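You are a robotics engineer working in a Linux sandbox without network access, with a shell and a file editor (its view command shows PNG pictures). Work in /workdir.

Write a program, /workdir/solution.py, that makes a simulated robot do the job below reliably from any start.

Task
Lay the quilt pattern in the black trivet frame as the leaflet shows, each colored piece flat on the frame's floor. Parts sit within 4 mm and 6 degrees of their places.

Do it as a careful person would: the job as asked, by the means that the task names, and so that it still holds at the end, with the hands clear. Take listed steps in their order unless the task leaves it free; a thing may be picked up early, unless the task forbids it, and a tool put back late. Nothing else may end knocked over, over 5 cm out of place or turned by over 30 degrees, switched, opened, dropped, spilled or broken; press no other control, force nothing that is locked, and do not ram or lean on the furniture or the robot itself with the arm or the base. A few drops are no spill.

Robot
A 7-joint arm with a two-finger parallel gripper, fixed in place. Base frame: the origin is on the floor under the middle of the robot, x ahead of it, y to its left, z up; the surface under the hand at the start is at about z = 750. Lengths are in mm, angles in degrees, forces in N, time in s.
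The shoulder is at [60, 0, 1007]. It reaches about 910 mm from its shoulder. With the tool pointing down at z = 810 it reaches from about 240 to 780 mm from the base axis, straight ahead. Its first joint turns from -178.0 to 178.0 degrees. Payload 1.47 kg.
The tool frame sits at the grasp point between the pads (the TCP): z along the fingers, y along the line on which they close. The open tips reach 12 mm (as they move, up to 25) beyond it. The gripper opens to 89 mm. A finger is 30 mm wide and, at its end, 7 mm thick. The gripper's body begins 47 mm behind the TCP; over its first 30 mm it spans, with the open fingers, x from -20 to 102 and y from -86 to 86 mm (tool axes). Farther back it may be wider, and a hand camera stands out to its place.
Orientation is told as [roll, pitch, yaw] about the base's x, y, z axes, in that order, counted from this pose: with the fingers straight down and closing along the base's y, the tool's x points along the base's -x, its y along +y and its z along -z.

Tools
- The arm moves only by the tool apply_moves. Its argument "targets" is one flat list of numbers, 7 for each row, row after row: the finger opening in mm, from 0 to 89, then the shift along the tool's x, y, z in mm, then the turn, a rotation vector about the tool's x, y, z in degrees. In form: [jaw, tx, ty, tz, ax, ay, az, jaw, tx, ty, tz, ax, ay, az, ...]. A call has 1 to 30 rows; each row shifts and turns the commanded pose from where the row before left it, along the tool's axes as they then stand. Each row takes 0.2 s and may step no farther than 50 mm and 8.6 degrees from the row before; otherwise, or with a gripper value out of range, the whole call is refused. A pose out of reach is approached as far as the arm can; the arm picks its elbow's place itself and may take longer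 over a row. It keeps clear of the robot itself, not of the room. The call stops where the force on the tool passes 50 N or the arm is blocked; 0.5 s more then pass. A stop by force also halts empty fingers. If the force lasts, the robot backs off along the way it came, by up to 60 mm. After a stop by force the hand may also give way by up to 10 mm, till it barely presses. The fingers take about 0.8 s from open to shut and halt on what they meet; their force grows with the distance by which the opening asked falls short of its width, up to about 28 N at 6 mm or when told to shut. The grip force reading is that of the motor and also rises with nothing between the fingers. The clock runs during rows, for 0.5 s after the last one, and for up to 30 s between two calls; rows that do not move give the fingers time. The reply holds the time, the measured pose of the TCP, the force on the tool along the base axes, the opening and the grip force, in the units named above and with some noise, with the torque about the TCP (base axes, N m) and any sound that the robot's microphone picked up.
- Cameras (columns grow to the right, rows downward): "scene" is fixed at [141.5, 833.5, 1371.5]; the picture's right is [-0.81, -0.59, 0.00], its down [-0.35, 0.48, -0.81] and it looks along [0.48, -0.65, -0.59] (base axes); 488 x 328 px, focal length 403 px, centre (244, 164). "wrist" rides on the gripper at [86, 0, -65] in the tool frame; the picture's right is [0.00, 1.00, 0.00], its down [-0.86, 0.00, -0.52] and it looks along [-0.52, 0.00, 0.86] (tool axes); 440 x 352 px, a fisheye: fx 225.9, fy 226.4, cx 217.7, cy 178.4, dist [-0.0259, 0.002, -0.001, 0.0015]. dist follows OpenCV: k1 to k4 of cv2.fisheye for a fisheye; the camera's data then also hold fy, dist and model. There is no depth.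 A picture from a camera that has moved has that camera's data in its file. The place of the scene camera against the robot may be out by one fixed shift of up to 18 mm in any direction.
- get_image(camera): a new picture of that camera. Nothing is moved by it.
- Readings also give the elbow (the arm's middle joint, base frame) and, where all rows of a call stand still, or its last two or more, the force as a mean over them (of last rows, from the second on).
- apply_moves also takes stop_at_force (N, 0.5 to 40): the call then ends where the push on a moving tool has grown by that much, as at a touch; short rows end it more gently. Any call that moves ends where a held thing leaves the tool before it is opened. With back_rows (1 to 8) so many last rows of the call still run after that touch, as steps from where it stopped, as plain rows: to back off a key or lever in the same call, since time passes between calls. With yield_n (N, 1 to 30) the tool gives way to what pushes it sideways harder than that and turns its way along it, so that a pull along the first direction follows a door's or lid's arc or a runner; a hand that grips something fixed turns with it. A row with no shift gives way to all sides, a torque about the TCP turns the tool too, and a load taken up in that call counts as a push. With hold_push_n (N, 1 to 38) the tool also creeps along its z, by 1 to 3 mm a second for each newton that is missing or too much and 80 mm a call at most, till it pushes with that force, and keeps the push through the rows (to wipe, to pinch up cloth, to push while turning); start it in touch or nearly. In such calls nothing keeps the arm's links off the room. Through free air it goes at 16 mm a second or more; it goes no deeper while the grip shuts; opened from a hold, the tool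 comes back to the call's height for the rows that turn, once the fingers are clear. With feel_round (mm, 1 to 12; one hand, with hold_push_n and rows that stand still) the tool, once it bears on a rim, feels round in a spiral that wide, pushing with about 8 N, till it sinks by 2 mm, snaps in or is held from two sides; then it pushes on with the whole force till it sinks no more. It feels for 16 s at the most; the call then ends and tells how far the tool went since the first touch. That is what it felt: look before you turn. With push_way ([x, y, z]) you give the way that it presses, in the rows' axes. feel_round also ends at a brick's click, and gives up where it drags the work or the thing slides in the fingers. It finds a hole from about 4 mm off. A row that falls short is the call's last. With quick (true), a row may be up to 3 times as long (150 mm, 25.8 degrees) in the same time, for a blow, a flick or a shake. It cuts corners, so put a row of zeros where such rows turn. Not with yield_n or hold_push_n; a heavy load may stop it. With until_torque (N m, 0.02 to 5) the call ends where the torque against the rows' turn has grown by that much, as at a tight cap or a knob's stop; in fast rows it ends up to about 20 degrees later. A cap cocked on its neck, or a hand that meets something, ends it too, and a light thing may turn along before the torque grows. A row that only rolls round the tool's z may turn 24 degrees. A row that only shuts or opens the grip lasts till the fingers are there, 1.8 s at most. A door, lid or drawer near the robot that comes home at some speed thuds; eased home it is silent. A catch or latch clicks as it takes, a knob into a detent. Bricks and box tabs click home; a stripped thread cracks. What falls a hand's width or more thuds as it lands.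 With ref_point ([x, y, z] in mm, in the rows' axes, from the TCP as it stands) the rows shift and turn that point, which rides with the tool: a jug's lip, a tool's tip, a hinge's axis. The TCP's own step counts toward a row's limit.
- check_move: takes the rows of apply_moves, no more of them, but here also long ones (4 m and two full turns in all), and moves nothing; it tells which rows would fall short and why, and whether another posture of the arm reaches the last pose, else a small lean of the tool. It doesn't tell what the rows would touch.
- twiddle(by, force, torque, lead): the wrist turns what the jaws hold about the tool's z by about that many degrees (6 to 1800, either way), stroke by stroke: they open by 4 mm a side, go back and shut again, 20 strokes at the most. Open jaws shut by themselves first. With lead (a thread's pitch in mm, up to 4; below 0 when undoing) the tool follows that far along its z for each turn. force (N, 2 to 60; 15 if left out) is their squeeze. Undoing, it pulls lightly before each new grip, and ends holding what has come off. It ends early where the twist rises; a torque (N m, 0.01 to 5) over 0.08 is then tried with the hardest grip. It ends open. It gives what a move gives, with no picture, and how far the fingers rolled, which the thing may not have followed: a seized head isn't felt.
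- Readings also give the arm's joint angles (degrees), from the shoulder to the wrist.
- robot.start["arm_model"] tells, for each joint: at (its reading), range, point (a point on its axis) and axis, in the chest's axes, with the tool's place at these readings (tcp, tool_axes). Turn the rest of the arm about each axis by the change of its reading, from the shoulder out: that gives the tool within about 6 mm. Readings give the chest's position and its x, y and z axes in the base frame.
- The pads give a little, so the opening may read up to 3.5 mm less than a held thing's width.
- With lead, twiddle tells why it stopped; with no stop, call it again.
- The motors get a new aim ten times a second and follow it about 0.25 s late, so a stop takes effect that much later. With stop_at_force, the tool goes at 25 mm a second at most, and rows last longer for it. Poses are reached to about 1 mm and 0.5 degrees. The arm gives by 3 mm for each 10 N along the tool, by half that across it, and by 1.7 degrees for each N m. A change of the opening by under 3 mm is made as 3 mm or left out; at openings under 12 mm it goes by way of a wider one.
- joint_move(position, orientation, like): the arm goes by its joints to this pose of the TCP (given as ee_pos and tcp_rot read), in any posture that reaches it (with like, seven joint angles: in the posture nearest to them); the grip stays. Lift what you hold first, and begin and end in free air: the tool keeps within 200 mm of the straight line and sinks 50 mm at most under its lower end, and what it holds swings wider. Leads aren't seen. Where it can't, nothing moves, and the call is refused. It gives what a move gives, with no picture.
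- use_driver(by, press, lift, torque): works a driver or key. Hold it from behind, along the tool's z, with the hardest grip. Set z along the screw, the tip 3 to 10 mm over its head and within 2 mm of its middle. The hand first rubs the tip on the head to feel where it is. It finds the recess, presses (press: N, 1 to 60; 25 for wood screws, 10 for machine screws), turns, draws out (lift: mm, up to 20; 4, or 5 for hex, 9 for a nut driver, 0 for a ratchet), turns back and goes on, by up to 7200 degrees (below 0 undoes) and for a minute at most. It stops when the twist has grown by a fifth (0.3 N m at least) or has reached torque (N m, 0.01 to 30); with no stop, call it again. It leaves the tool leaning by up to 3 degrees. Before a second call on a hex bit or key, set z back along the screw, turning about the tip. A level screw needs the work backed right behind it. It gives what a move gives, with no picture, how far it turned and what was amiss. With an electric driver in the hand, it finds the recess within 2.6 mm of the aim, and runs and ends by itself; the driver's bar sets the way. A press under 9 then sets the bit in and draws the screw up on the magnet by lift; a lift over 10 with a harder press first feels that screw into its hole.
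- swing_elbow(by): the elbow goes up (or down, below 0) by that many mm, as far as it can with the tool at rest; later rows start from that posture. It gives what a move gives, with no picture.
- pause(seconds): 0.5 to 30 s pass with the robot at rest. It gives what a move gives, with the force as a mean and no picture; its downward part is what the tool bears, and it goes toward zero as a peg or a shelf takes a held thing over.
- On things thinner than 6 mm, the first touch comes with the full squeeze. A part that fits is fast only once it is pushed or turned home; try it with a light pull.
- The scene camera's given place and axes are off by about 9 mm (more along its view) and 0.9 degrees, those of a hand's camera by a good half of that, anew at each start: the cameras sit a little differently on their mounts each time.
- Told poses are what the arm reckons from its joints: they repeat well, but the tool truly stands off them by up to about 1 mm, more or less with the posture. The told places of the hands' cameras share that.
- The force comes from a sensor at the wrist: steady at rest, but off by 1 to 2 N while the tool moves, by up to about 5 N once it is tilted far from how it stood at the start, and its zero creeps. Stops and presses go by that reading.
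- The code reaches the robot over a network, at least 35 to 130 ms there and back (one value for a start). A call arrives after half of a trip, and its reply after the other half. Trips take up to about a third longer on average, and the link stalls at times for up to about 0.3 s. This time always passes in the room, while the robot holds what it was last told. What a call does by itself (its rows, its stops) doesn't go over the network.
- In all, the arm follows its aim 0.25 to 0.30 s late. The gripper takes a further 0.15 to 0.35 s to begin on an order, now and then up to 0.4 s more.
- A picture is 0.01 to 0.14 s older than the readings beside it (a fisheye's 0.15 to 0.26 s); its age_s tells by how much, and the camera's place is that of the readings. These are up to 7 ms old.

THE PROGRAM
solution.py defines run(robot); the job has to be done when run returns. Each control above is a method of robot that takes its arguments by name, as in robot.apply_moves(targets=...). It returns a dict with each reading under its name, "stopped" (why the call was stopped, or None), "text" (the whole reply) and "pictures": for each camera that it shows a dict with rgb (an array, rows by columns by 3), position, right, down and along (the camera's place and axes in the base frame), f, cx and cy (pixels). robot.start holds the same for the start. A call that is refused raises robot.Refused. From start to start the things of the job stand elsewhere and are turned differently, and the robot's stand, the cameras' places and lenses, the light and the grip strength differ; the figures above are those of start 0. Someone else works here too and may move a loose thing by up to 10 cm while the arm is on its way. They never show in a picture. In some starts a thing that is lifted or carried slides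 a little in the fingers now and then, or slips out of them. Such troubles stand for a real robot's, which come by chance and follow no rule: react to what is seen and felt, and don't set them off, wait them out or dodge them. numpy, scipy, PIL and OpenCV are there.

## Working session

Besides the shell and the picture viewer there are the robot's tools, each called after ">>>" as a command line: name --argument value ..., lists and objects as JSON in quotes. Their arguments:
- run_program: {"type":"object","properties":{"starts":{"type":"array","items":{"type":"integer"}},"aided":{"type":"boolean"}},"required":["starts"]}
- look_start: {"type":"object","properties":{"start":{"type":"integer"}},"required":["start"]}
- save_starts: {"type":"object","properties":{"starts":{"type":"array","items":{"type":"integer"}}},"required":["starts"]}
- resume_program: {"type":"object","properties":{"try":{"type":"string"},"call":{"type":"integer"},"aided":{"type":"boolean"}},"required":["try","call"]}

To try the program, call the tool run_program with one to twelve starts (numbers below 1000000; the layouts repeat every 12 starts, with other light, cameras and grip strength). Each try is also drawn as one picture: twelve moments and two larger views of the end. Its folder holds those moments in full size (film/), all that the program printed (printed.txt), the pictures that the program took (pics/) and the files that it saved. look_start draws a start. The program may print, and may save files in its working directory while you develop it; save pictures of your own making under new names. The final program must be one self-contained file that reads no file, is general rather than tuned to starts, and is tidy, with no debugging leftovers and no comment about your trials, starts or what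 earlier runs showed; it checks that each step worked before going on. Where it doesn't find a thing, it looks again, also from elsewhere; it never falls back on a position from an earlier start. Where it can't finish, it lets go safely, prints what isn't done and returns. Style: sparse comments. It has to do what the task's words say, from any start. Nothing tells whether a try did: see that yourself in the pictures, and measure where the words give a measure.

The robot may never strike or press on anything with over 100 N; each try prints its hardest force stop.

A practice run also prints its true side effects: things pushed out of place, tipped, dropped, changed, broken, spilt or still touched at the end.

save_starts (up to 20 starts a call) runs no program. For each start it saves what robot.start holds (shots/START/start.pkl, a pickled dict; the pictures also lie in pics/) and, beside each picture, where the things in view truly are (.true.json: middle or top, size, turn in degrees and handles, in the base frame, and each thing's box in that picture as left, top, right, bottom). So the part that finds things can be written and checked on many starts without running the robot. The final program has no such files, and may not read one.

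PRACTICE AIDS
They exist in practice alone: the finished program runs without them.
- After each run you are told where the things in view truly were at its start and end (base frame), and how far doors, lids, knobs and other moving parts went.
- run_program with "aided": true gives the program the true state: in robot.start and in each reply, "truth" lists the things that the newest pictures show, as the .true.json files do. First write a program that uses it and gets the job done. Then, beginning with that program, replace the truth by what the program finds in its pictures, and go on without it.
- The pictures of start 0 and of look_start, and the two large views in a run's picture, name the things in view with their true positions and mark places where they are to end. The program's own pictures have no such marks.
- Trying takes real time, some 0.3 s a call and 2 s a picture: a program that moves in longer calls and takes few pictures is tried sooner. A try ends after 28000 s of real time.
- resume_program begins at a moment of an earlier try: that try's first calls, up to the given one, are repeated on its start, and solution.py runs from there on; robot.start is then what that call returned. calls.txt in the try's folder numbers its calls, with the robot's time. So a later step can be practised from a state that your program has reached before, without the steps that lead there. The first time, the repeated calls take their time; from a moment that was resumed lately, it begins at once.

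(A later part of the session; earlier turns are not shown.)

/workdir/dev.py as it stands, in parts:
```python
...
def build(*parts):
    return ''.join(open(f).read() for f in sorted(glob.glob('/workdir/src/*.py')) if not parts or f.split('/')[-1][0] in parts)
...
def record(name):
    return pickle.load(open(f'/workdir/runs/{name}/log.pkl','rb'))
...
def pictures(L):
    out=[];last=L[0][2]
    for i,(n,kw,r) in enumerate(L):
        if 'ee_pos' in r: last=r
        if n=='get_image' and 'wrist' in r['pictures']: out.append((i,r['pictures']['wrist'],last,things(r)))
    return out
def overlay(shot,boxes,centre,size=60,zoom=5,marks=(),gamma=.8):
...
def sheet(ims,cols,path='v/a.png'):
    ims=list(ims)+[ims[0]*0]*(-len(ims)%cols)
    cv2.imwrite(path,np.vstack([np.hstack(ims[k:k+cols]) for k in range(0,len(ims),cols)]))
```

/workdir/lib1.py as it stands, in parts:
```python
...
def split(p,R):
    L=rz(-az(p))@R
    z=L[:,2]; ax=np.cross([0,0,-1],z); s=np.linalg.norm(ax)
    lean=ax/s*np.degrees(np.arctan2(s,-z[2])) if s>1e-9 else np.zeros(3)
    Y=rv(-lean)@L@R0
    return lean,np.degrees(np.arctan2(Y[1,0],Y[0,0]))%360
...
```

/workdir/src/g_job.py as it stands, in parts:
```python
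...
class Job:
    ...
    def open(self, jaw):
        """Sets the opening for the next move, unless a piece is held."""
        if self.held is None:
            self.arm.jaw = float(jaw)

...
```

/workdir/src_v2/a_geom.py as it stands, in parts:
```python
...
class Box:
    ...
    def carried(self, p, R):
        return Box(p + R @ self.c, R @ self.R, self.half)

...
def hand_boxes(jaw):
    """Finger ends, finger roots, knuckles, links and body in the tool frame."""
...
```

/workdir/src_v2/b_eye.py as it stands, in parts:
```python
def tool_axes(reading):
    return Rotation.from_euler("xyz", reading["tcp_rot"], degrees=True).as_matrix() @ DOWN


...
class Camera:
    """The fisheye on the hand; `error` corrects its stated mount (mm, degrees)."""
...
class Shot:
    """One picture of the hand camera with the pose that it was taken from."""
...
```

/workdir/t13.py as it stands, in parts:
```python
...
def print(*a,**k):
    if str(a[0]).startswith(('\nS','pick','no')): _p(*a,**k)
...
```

```bash
cd /workdir && for s in 2 4 5 6; do grep -B3 -E 'laid .* False' runs/017_start$s/debug.txt | sed 's/  frame [^l]*laid/laid/' | cut -c1-130; done | grep -v '^--' | head -36
```

```text
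      [  3. -18.   2.   0.] True [  1.7 -17.5   2. ] [ 2.2 -1.2 -0.3]
      [  2.5 -18.   -2.    0. ] True [  2.  -17.    0.3] [ 2.7 -0.5  2.6]
  press [ 0.5 -0.1 -0. ] [-0.5, -0.9, 3.8] way [21.1 -5.7  0. ] -> [-0.7  0.7 -0.2] [-2.1, 0.3, 5.1]
laid purple 152 mm piece False score 1.82 along 0.4 across 1.1 twist 0.8 open 2.1 top -0.2 t 126.7
      [  1.5 -18.    8.7   0. ] True [  1.3 -17.9   9.3] [ 2.6 -0.4 -0.1]
      [  1. -18.  -2.   0.] True [  0.8 -18.1   0.4] [2.  0.4 3.5]
  press [-0.2  0.6  0.1] [-1.4, -0.4, 3.9] way [ 5.8 21.8  0. ] -> [ 0.6 -1.4 -0.1] [-1.1, -2.0, 4.3]
laid green 104 mm piece False score 1.62 along -0.0 across 1.2 twist -1.3 open 2.4 top -0.1 t 367.0
      [  2.  -18.    8.7   0. ] True [  0.7 -17.8   7.9] [ 2.1 -0.1  0.5]
      [  1.5 -18.   -2.    0. ] False [  0.7 -17.9   0.3] [-0.2 -0.1  0.3]
  press [0.6 0.1 0.1] [-1.5, -0.5, 4.2] way [-2.6 22.2  0. ] -> [ 1.3 -1.9  0.2] [0.0, -2.2, 4.5]
laid green 104 mm piece False score 1.64 along -0.0 across 0.8 twist -0.9 open 1.6 top 0.1 t 357.3
  frame 0.88 [-0.  0.] 0.06   see green 104 mm piece 1.35 (array([606.5, 163.8, 762.3]), 5, 0) [1.35]
  frame 0.89 [0.1 0.1] -0.06   see green 104 mm piece 1.45 (array([609.1, 165.1, 764.9]), 5, 1) [1.45]
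  press [ 0.1 -0.2 -2.5] [-2.0, -0.8, 4.0] way [ 1.  -2.8  0. ] -> [-0.2  1.6 -2.2] [-1.8, 1.1, 3.8]
laid green 104 mm piece False score 1.65 along -0.0 across 2.8 twist -0.4 open 3.2 top 0.3 t 377.4
      [  2.3 -18.    2.    0. ] True [  0.9 -18.2   1.6] [ 2.4 -0.3  1. ]
      [  1.8 -18.   -2.    0. ] False [  0.9 -18.3   1. ] [ 0.8 -0.1  0.5]
  press [-0.3  0.6 -0.5] [-1.4, 0.1, 4.9] way [-21.7   7.2  -0. ] -> [ 0.7  0.9 -0.4] [1.5, -1.2, 4.7]
laid orange 136 mm piece False score 1.70 along -0.1 across 2.9 twist -2.2 open 5.5 top -0.4 t 225.4
      [  2.3 -18.    2.    0. ] True [  0.8 -18.2   1.2] [ 2.9 -0.4  0.6]
      [  1.8 -18.   -2.    0. ] True [  0.9 -17.9   0. ] [2.4 0.7 4.5]
  press [-0.2 -0.8 -0.1] [-1.8, -0.8, 4.4] way [ 6.2 21.5  0. ] -> [ 0.4 -1.6 -0.2] [-0.8, -2.6, 4.3]
laid purple 136 mm piece False score 1.74 along -0.6 across 2.1 twist -2.0 open 4.5 top -0.2 t 172.1
      [  2.1 -18.    8.7   0. ] True [  1.6 -17.8   9.4] [2.7 0.1 0.7]
      [  1.6 -18.   -2.    0. ] False [  1.3 -17.6   0.6] [1.6 0.2 0.6]
  press [ 0.2 -0.4 -0.1] [-0.9, -0.4, 4.3] way [ 6.1 21.3  0. ] -> [ 0.7 -1.4  0.1] [-0.2, -1.8, 4.5]
laid green 104 mm piece False score 1.70 along 0.0 across 2.3 twist -2.5 open 4.6 top -0.0 t 386.4
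```

```bash
cd /workdir && cat > t17.py <<'E'
from dev import *
import sys
exec(build())
ims=[]
for run,calls in (('017_start5',(669,681)),('017_start3',None)):
    L=record(run);cam=Camera(L[0][2]);P=pictures(L)
    if calls is None:
        calls=[i for i,(n,kw,r) in enumerate(L) if n=='apply_moves' and len(kw['targets'])==7 and not any(kw['targets']) and r['gripper_width']<1 and L[i-1][2].get('gripper_width',0)>15]
    for c in calls:
        print(run,c,[(L[k][2]['ee_pos'],L[k][2]['tcp_rot'],L[k][2]['gripper_width'],L[k][2]['contact_force']) for k in (c-1,c)])
        k=max(n for n,p in enumerate(P) if p[0]<c);p,R=np.array(L[c-1][2]['ee_pos']),tool_axes(L[c-1][2])
        import re
        cam.error=np.array(re.search(r'calibrated \S+ \[([^\]]*)',open(f'runs/{run}/debug.txt').read()).group(1).split(),float)
        hand=[b.carried(p,R) for b in hand_boxes(L[c-1][2]['gripper_width'])[:2]]
        for j in (k-1,k,k+1): ims.append(overlay(Shot(cam,*P[j][1:3]),hand,p+R[:,2]*25,50,3))
sheet(ims,6)
E
python3 t17.py; grep -B2 -A1 'width 0.0' runs/017_start3/debug.txt | cut -c1-150
```

```text
017_start5 669 [([469.6, 472.3, 787.0], [0.0, 0.1, -167.6], 26.8, [0.3, 0.3, -0.4]), ([469.6, 472.7, 788.6], [0.0, 0.0, -167.6], 0.0, [0.5, 0.4, -0.3])]
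017_start5 681 [([480.5, 469.4, 784.2], [0.0, 0.1, -175.5], 22.8, [0.1, 0.2, -0.3]), ([480.9, 469.6, 786.5], [0.0, 0.1, -175.6], 0.0, [1.0, 0.4, 1.7])]
017_start3 340 [([548.9, 506.6, 791.6], [7.5, -7.2, -91.7], 30.0, [-0.1, -0.8, 0.0]), ([549.1, 508.5, 795.5], [7.7, -6.8, -91.7], 0.0, [0.3, -0.4, 0.6])]
017_start3 352 [([547.2, 526.4, 790.6], [7.2, -5.1, -88.2], 22.7, [0.1, -0.5, 0.1]), ([547.0, 528.3, 793.0], [7.3, -5.0, -88.2], 0.0, [-0.1, 0.2, 3.8])]
   see pink 72 mm piece 1.63 (array([596. , 388. , 764.3]), 90, 0) [1.63, -1.94]
pick cream 104 mm piece true False True lean [-10.   0.   0.] 223 jaw 30 fill 1.00 0.00
  width 0.0 err [0.6 1.7 3.5] [0.3, -0.4, 0.6] held [36.6 -0.  30.8]
   see cream 104 mm piece 1.73 (array([550.1, 542.5, 762.1]), 92, 9) [1.73, 1.73]
pick cream 104 mm piece true True True lean [-9. -1.  0.] 225 jaw 23 fill 1.00 0.01
  width 0.0 err [-0.3  1.4  2.5] [-0.1, 0.2, 3.8] held [16.7 -0.  29.8]
   see cream 104 mm piece 1.85 (array([553. , 543.9, 760.3]), 90, 5) [1.85, 0.6, 0.58, 0.6, 1.85]
```

View /workdir/v/a.png

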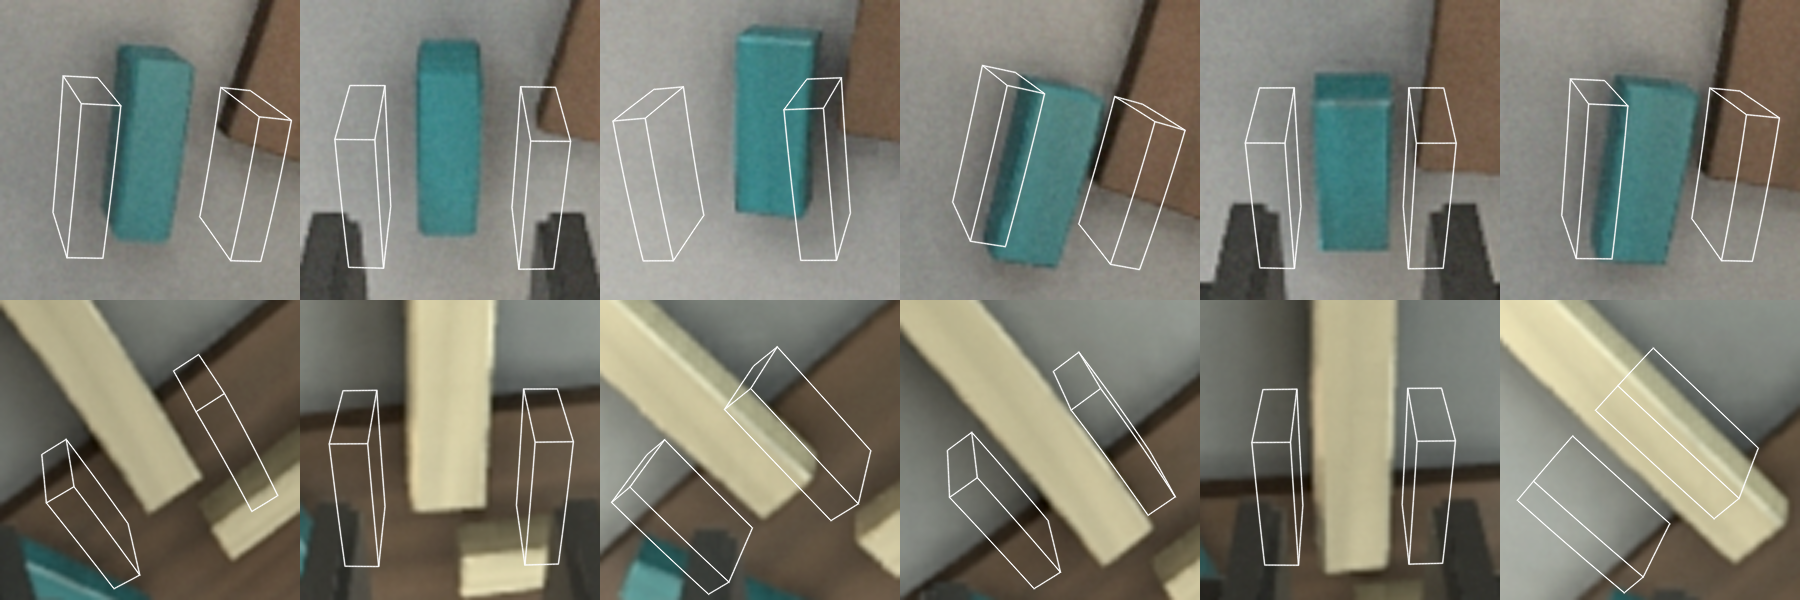

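```bash
cd /workdir && wc -l src/*.py && cat src/a_geom.py src/c_arm.py
```

```text
  127 src/a_geom.py
  287 src/b_eye.py
  124 src/c_arm.py
  168 src/d_find.py
  134 src/e_pieces.py
  177 src/f_plan.py
  495 src/g_job.py
 1512 total
"""Lays the log cabin quilt pattern in the trivet frame, in the leaflet's order."""
import functools
import itertools

import cv2
import numpy as np
from scipy.spatial.transform import Rotation

X, Y, Z = np.eye(3)
DOWN = np.diag([-1.0, 1.0, -1.0])
SHOULDER = np.array([60.0, 0.0, 1007.0])

TABLE = 750.0
THICK = 12.7


def turn(v):
    return cv2.Rodrigues(np.radians(np.asarray(v, float)))[0]


def rz(angle):
    return turn(Z * angle)


def rotvec(R):
    return Rotation.from_matrix(R).as_rotvec(degrees=True)


def norm(v):
    return float(np.linalg.norm(v))


def unit(v):
    return v / np.maximum(np.linalg.norm(v, axis=-1, keepdims=True), 1e-9)


def heading(v):
    return float(np.degrees(np.arctan2(v[1], v[0])))


def wrap(angle, period=360.0):
    return (angle + period / 2) % period - period / 2


def angle_between(a, b):
    return float(np.degrees(np.arccos(np.clip(unit(a) @ unit(b), -1, 1))))


SIGNS = np.array([[x, y, z] for x in (-1, 1) for y in (-1, 1) for z in (-1, 1)], float)


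class Box:
    """A cuboid: middle c, axes R (as columns) and half sizes."""

    def __init__(self, c, R, half):
        self.c, self.R, self.half = np.array(c, float), np.array(R, float), np.array(half, float)

    def world(self, points):
        return points @ self.R.T + self.c

    def local(self, points):
        return (points - self.c) @ self.R

    def corners(self):
        return self.world(SIGNS * self.half)

    def grown(self, by):
        return Box(self.c, self.R, self.half + by)

    def carried(self, p, R):
        return Box(p + R @ self.c, R @ self.R, self.half)

    def seen_from(self, p, R):
        return Box(R.T @ (self.c - p), R.T @ self.R, self.half)

    def stepped(self, d):
        return Box(self.c + self.R @ d[:3], self.R @ turn(d[3:6]), self.half)

    def offset_from(self, other):
        return np.r_[other.local(self.c), rotvec(other.R.T @ self.R)]

    def distance(self, points):
        q = np.abs(self.local(points)) - self.half
        return np.linalg.norm(np.maximum(q, 0), axis=-1) + np.minimum(q.max(-1), 0)

    def entry(self, origin, rays):
        """How many of its own lengths each ray runs before it meets the box; infinite for a miss."""
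        o, d = self.local(origin), rays @ self.R
        d = np.where(np.abs(d) < 1e-9, 1e-9, d)
        a, b = (-self.half - o) / d, (self.half - o) / d
        near, far = np.minimum(a, b).max(-1), np.maximum(a, b).min(-1)
        return np.where((near < far) & (far > 0), near, np.inf)

    def blocks(self, origin, points):
        return self.entry(origin, points - origin) < 1

    @property
    def rise(self):
        return float(np.abs(self.R[2]) @ self.half)

    @property
    def yaw(self):
        return heading(self.R[:, 0])

    @property
    def tilt(self):
        return float(np.degrees(np.arccos(min(1.0, abs(self.R[2, 2])))))


def span(x, y, z):
    lo, hi = np.sort([x, y, z], axis=1).T
    return Box((lo + hi) / 2, np.eye(3), (hi - lo) / 2)


def tip_length(jaw):
    return float(np.interp(jaw, [0, 16, 24, 32, 50, 70, 89], [24.6, 25.25, 25.2, 24.8, 23.0, 18.8, 12.4]))


def hand_boxes(jaw):
    """Finger ends, finger roots, knuckles, links and body in the tool frame."""
    tip, inner = tip_length(jaw), jaw / 2
    parts = [(15, (inner, inner + 7), (tip - 20, tip)), (15, (inner, inner + 14.3), (tip - 50, tip - 7.6)),
             (19, (inner - 1, inner + 27), (tip - 70, tip - 43)), (19, (8, 52 + 0.39 * jaw), (-85, tip - 62))]
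    boxes = [span((-x, x), np.multiply(y, side), z) for x, y, z in parts for side in (-1, 1)]
    return boxes + [span((-24, 24), (-56, 56), (-100, -45)), span((-38, 38), (-50, 50), (-160, -75))]




def azimuth(p):
    return heading(p - SHOULDER)


def polar(radius, angle, z):
    return SHOULDER * [1, 1, 0] + rz(angle) @ [radius, 0, z]


def radius(p):
    return norm((p - SHOULDER)[:2])


def attitude(p, R):
    """The tool's lean (a rotation vector) and spin against the arm's plane; at spin 180 the camera is outermost."""
    local = rz(-azimuth(p)) @ R
    lean = unit(np.cross(-Z, local[:, 2])) * angle_between(-Z, local[:, 2])
    return lean, heading((turn(-lean) @ local @ DOWN)[:, 0]) % 360


def posed(p, outward=0.0, spin=180.0):
    return p, rz(azimuth(p)) @ turn(-Y * outward) @ rz(spin) @ DOWN


def wrist_straight(p, R):
    """Leaning outward near the robot straightens the wrist, where the arm follows badly."""
    lean = attitude(p, R)[0]
    return -lean[1] > max((radius(p) - 330) / 9, 5) and abs(lean[0]) < 20


def reach_left(p, R):
    q = R.T @ (SHOULDER - p) + Z * 246.8
    return 648.9 - np.hypot(np.hypot(q[0], q[1]) - 76, q[2])


def reachable(p, R, spare=6.0):
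    return reach_left(p, R) > spare and radius(p) > 260 and 18 < attitude(p, R)[1] < 342


def between(a, b, step=45.0):
    """Poses from a to b that never take the last joint across its stop."""
    (lean_a, spin_a), (lean_b, spin_b) = attitude(*a), attitude(*b)
    swing = abs(spin_b - spin_a + azimuth(b[0]) - azimuth(a[0])) + norm(lean_b - lean_a)

    def pose(t):
        p = a[0] + (b[0] - a[0]) * t
        return p, rz(azimuth(p)) @ turn(lean_a + (lean_b - lean_a) * t) @ rz(spin_a + (spin_b - spin_a) * t) @ DOWN

    for count in itertools.count(int(np.ceil(max(norm(b[0] - a[0]) / step, swing / 7, 1)))):
        poses = [pose(k / count) for k in range(1, count + 1)]
        if all(norm(rotvec(R.T @ Q)) < 8.4 for (_, R), (_, Q) in zip([a] + poses, poses)):
            return poses


class Arm:
    """Moves the tool through absolute poses; `aim` is the pose last asked for, `pose` the one measured."""

    def __init__(self, robot):
        self.robot, self.camera = robot, Camera(robot.start)
        self.reading = robot.start
        self.aim, self.jaw = self.pose, 89.0

    @property
    def pose(self):
        return np.array(self.reading["ee_pos"], float), tool_axes(self.reading)

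    @property
    def width(self):
        return self.reading["gripper_width"]

    def follow(self, poses, rest=0, **options):
        """Returns False if the move was stopped."""
        rows, (p, R) = [], self.aim
        for q, Q in poses:
            rows.append([self.jaw, *(R.T @ (q - p)), *rotvec(R.T @ Q)])
            p, R = q, Q
        rows += [[self.jaw, 0, 0, 0, 0, 0, 0]] * rest
        for k in range(0, len(rows), 30):
            self.reading = self.robot.apply_moves(targets=np.ravel(rows[k:k + 30]).tolist(), **options)
            if self.reading["stopped"]:
                self.aim = self.pose
                return False
        self.aim = (p, R)
        if norm(self.pose[0] - p) > 8:
            self.aim = self.pose
        return True

    def go(self, *waypoints, step=45.0, rest=0, **options):
        legs = zip((self.aim, *waypoints), waypoints)
        return self.follow([pose for a, b in legs for pose in between(a, b, step)], rest, **options)

    def shift(self, by, **options):
        return self.go((self.aim[0] + by, self.aim[1]), **options)

    def correct(self, goal, within=0.5, tries=3, **options):
        """Takes out what the joints' friction has left between the tool and the goal."""
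        for _ in range(tries):
            p, R = self.pose
            miss, twist = goal[0] - p, rotvec(goal[1] @ R.T)
            if np.abs(miss).max() < within and np.abs(twist).max() < 0.6 * within:
                break
            if not self.go((self.aim[0] + 0.8 * miss, turn(0.8 * twist) @ self.aim[1]), **options):
                return False
        return True

    def grip(self, jaw, rest=1):
        self.jaw = float(np.clip(jaw, 0, 89))
        self.follow([], rest)
        return self.width

    def unfold(self, pose):
        """Goes to a pose by the joints, with the elbow up."""
        p, R = pose
        angles = Rotation.from_matrix(R @ DOWN).as_euler("xyz", degrees=True)
        like = [azimuth(p), 0, 0, 110, 0, 70, 180 - attitude(p, R)[1]]
        try:
            self.reading = self.robot.joint_move(position=p.tolist(), orientation=angles.tolist(), like=like)
            self.aim = self.pose
        except self.robot.Refused:
            self.go(pose)

    def look(self):
        return Shot(self.camera, self.robot.get_image(camera="wrist")["pictures"]["wrist"], self.reading)
```

```bash
cd /workdir && cat src/f_plan.py
```

```text
DEEP, SHALLOW = 9.0, 4.5


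def skin(box, step):
    """Points on a box's faces, at most `step` apart."""
    axes = [np.linspace(-h, h, int(np.ceil(2 * h / step)) + 1) for h in box.half]
    points = np.stack(np.meshgrid(*axes), -1).reshape(-1, 3)
    return box.world(points[(np.abs(points) > box.half - 1e-6).any(1)])


@functools.lru_cache(None)
def hand_points(jaw):
    """Points on the fingers, and on the rest of the hand and wrist."""
    boxes = hand_boxes(jaw) + [span((20, 104), (-32, 32), (-125, -47)), span((-50, 50), (-50, 50), (-290, -160))]
    return (np.vstack([skin(box, 4) for box in boxes[:2]] + [skin(box, 7.5) for box in boxes[2:4]]),
            np.vstack([skin(box, 11) for box in boxes[4:8]] + [skin(box, 18) for box in boxes[8:]]))


def gap(points, obstacles):
    """The least distance of the points from the table and the obstacles."""
    least, middle = points[:, 2].min() - TABLE, points.mean(0)
    extent = np.linalg.norm(points - middle, axis=1).max()
    for box in obstacles:
        if box.distance(middle) - extent < least:
            least = min(least, box.distance(points).min())
    return float(least)


def apart(box, others):
    return all(other.distance(skin(box, 4)).min() > -4 for other in others if other.distance(box.c) < 90)


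def room(pose, jaw, obstacles):
    """The free space round the hand; all but the fingers need 5 mm more."""
    p, R = pose
    ends, rest = hand_points(round(jaw))
    return min(gap(p + ends @ R.T, obstacles), gap(p + rest @ R.T, obstacles) - 5)


def backed(pose, by):
    return pose[0] - pose[1][:, 2] * by, pose[1]


def raised(pose, by):
    return pose[0] + Z * by, pose[1]


def holding(box, held):
    """The tool pose that puts a piece, which lies at `held` in the tool frame, where the box is."""
    R = box.R @ held.R.T
    return box.c - R @ held.c, R


def squared(held):
    """The same cuboid in the tool frame, with its x axis along the tool's and its z axis against the tool's."""
    R = held.R if abs(held.R[0, 0]) > abs(held.R[0, 1]) else held.R @ rz(90)
    x, z = R[:, 0] * np.sign(R[0, 0]), -R[:, 2] * np.sign(R[2, 2])
    return Box(held.c, np.stack([x, np.cross(z, x), z], 1), held.half)


class Grasp:
    """A true grasp takes the top edge of a piece's sides squarely, as laying it needs."""

    def __init__(self, pose, width, jaw, true, aligned):
        self.pose, self.width, self.jaw, self.true, self.aligned = pose, width, jaw, true, aligned


def grasps(box, bite):
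    """Ways to take a piece, the plainest first."""
    options = []
    for up, across in itertools.permutations(range(3), 2):
        top = box.R[:, up] * np.sign(box.R[2, up])
        along = 3 - up - across
        if top[2] < 0.55 or box.half[across] > 37:
            continue
        slack, spare = max(box.half[along] - 14, 0), np.clip(box.half[along] - 20, 0, 18)
        offsets = {0, -spare, spare, -slack, slack}
        for side, offset, pitch, roll, skew in itertools.product(
                (1, -1), offsets, (0, 15, -15, 28, -28, 40, -40), (0, 10, -10), (0, 15, -15, 30, -30)):
            aligned = pitch == roll == skew == 0
            true = aligned and up == 2 and box.half[across] == box.half[1] and abs(offset) <= spare
            cost = abs(offset) / 40 + abs(pitch) / 15 + abs(roll) / 6 + abs(skew) / 12 + 3 * (not true)
            y = box.R[:, across] * side
            R = np.stack([np.cross(y, -top), y, -top], 1)
            cost += (across == 0) * 0.8 + 3 * (1 - top[2]) - 0.3 * R[:, 0] @ unit(box.c - SHOULDER)
            point = box.c + box.R[:, along] * offset + top * box.half[up]
            options.append((cost, R, point, top, 2 * box.half[[across, along]], pitch, roll, skew, true, aligned))
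    for _, R, point, top, (width, length), pitch, roll, skew, true, aligned in sorted(options, key=lambda o: o[0]):
        R = R @ rz(skew) @ turn(X * roll) @ turn(Y * pitch)
        edge = np.array([-12 * np.sign(pitch), 0, tip_length(width) + 1 - np.cos(np.radians(pitch))])
        need = width + min(length, 30) * abs(np.sin(np.radians(skew))) * 1.2
        depths = [d for d in (DEEP, 6, SHALLOW, 3.5) if d <= (bite if true else SHALLOW)] if aligned else (DEEP, 7, 5.5)
        for depth, play in itertools.product(depths, (14, 7)):
            pose = (point - top * depth - R @ edge, R)
            if not (reachable(*pose) and reachable(*backed(pose, 45))):
                break
            yield Grasp(pose, width, min(need + play, 89), true, aligned)


def plan_grasp(box, bite, obstacles, skip):
    def free(grasp):
        jaws = (grasp.jaw, (grasp.jaw + grasp.width) / 2 + 1, grasp.width + 2)
        return (grasp.pose[1][2, 0] > -0.45
                and all(room(grasp.pose, jaw, obstacles) > 1 for jaw in jaws)
                and room(backed(grasp.pose, 25), grasp.jaw, obstacles) > 1)

    return next(itertools.islice(filter(free, grasps(box, bite)), skip, None), None)


def squeezed(box, pose):
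    """Where a piece lies in the tool frame once the pads have squared it."""
    held = box.seen_from(*pose)
    k = int(np.abs(held.R[1]).argmax())
    y = held.R[:, k] * np.sign(held.R[1, k])
    fix = turn(unit(np.cross(y, Y)) * angle_between(y, Y))
    bite = Z * tip_length(0)
    return Box((bite + fix @ (held.c - bite)) * [1, 0, 1], fix @ held.R, held.half)


def free_spots(near, obstacles):
    """Bare places on the table within easy reach, the best first."""
    spots = np.array([polar(r, a, TABLE + 4) for r in range(300, 561, 20) for a in range(-48, 61, 3)])
    spots = spots[spots[:, 0] > 330]
    space = np.min([box.distance(spots) for box in obstacles] + [np.full(len(spots), 115.0)], 0)
    return spots[np.argsort(np.linalg.norm(spots - near, axis=1) / 40 - space)]


def plan_set_down(held, near, obstacles, jaw, roll_over):
    """A tool pose that sets the held piece on the table: flat, tipped towards flat, or else as it lay."""
    k = 2 if roll_over else int(np.abs(held.R[2]).argmax())
    for spot in free_spots(near, obstacles)[:60:4]:
        for spin, sign in itertools.product((180, 135, 225, 90, 270), (1, -1)):
            face = held.R[:, k] * sign
            tilt = angle_between(face, Z)
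            if tilt > 105:
                continue
            R = posed(spot, 0, spin)[1] @ turn(unit(np.cross(face, Z)) * min(tilt, 48))
            box = held.carried(np.zeros(3), R)
            pose = (np.array([*spot[:2], TABLE + box.rise]) - box.c, R)
            points = skin(held.carried(*pose), 8) + Z * 5
            if reachable(*pose) and not wrist_straight(*pose) and R[2, 0] > -0.45 and room(raised(pose, 3), jaw, obstacles) > 1 \
                    and gap(points, [b.grown(15) for b in obstacles]) > 0:
                return pose
    return None


def plan_press(box, way, obstacles):
    """A pose of the shut fingers on top of a piece, from which they can drag it along `way`."""
    top = box.c + Z * (100 - box.entry(box.c + Z * 100, -Z))
    spins = sorted(((box.yaw - azimuth(top) + k) % 360 for k in (0, 180)), key=lambda a: abs(a - 180))
    pitches = (0, 12, -12) if box.half[0] > 17 else (12, -12)
    turns = [posed(top, 0, spin)[1] @ turn(Y * pitch) for spin in spins for pitch in pitches]
    for R in turns + [posed(top, outward)[1] for outward in (15, 28, 38, 46)]:
        tips = hand_points(0)[0] @ R.T
        pose = (top - tips[tips[:, 2] < tips[:, 2].min() + 0.5].mean(0), R)
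        if all(reachable(p, R) and room((p + Z * 4, R), 0, obstacles) > 1
               for p in (pose[0], pose[0] + way, backed(pose, 25)[0])):
            return pose
    return None


def plan_shove(box, obstacles):
    """The drag that brings a piece into the clear and nearer the robot."""
    higher = [o for o in obstacles if o.c[2] + o.rise > box.c[2] - box.rise + 3]
    points, inward = skin(box.grown(-1), 5), unit((SHOULDER - box.c) * [1, 1, 0])

    def space(way):
        return min([o.distance(points + way).min() for o in higher] + [22])

    def worth(way):
        if min(space(way * t) for t in (0.2, 0.4, 0.6, 0.8, 1)) < min(space(0), 2) - 1.5:
            return -100
        return space(way) + way @ inward * (0.6 if radius(box.c) > 620 else 0.02)

    return max((rz(box.yaw + angle) @ X * length for angle in range(0, 360, 15) for length in (12, 24, 45)), key=worth)
```

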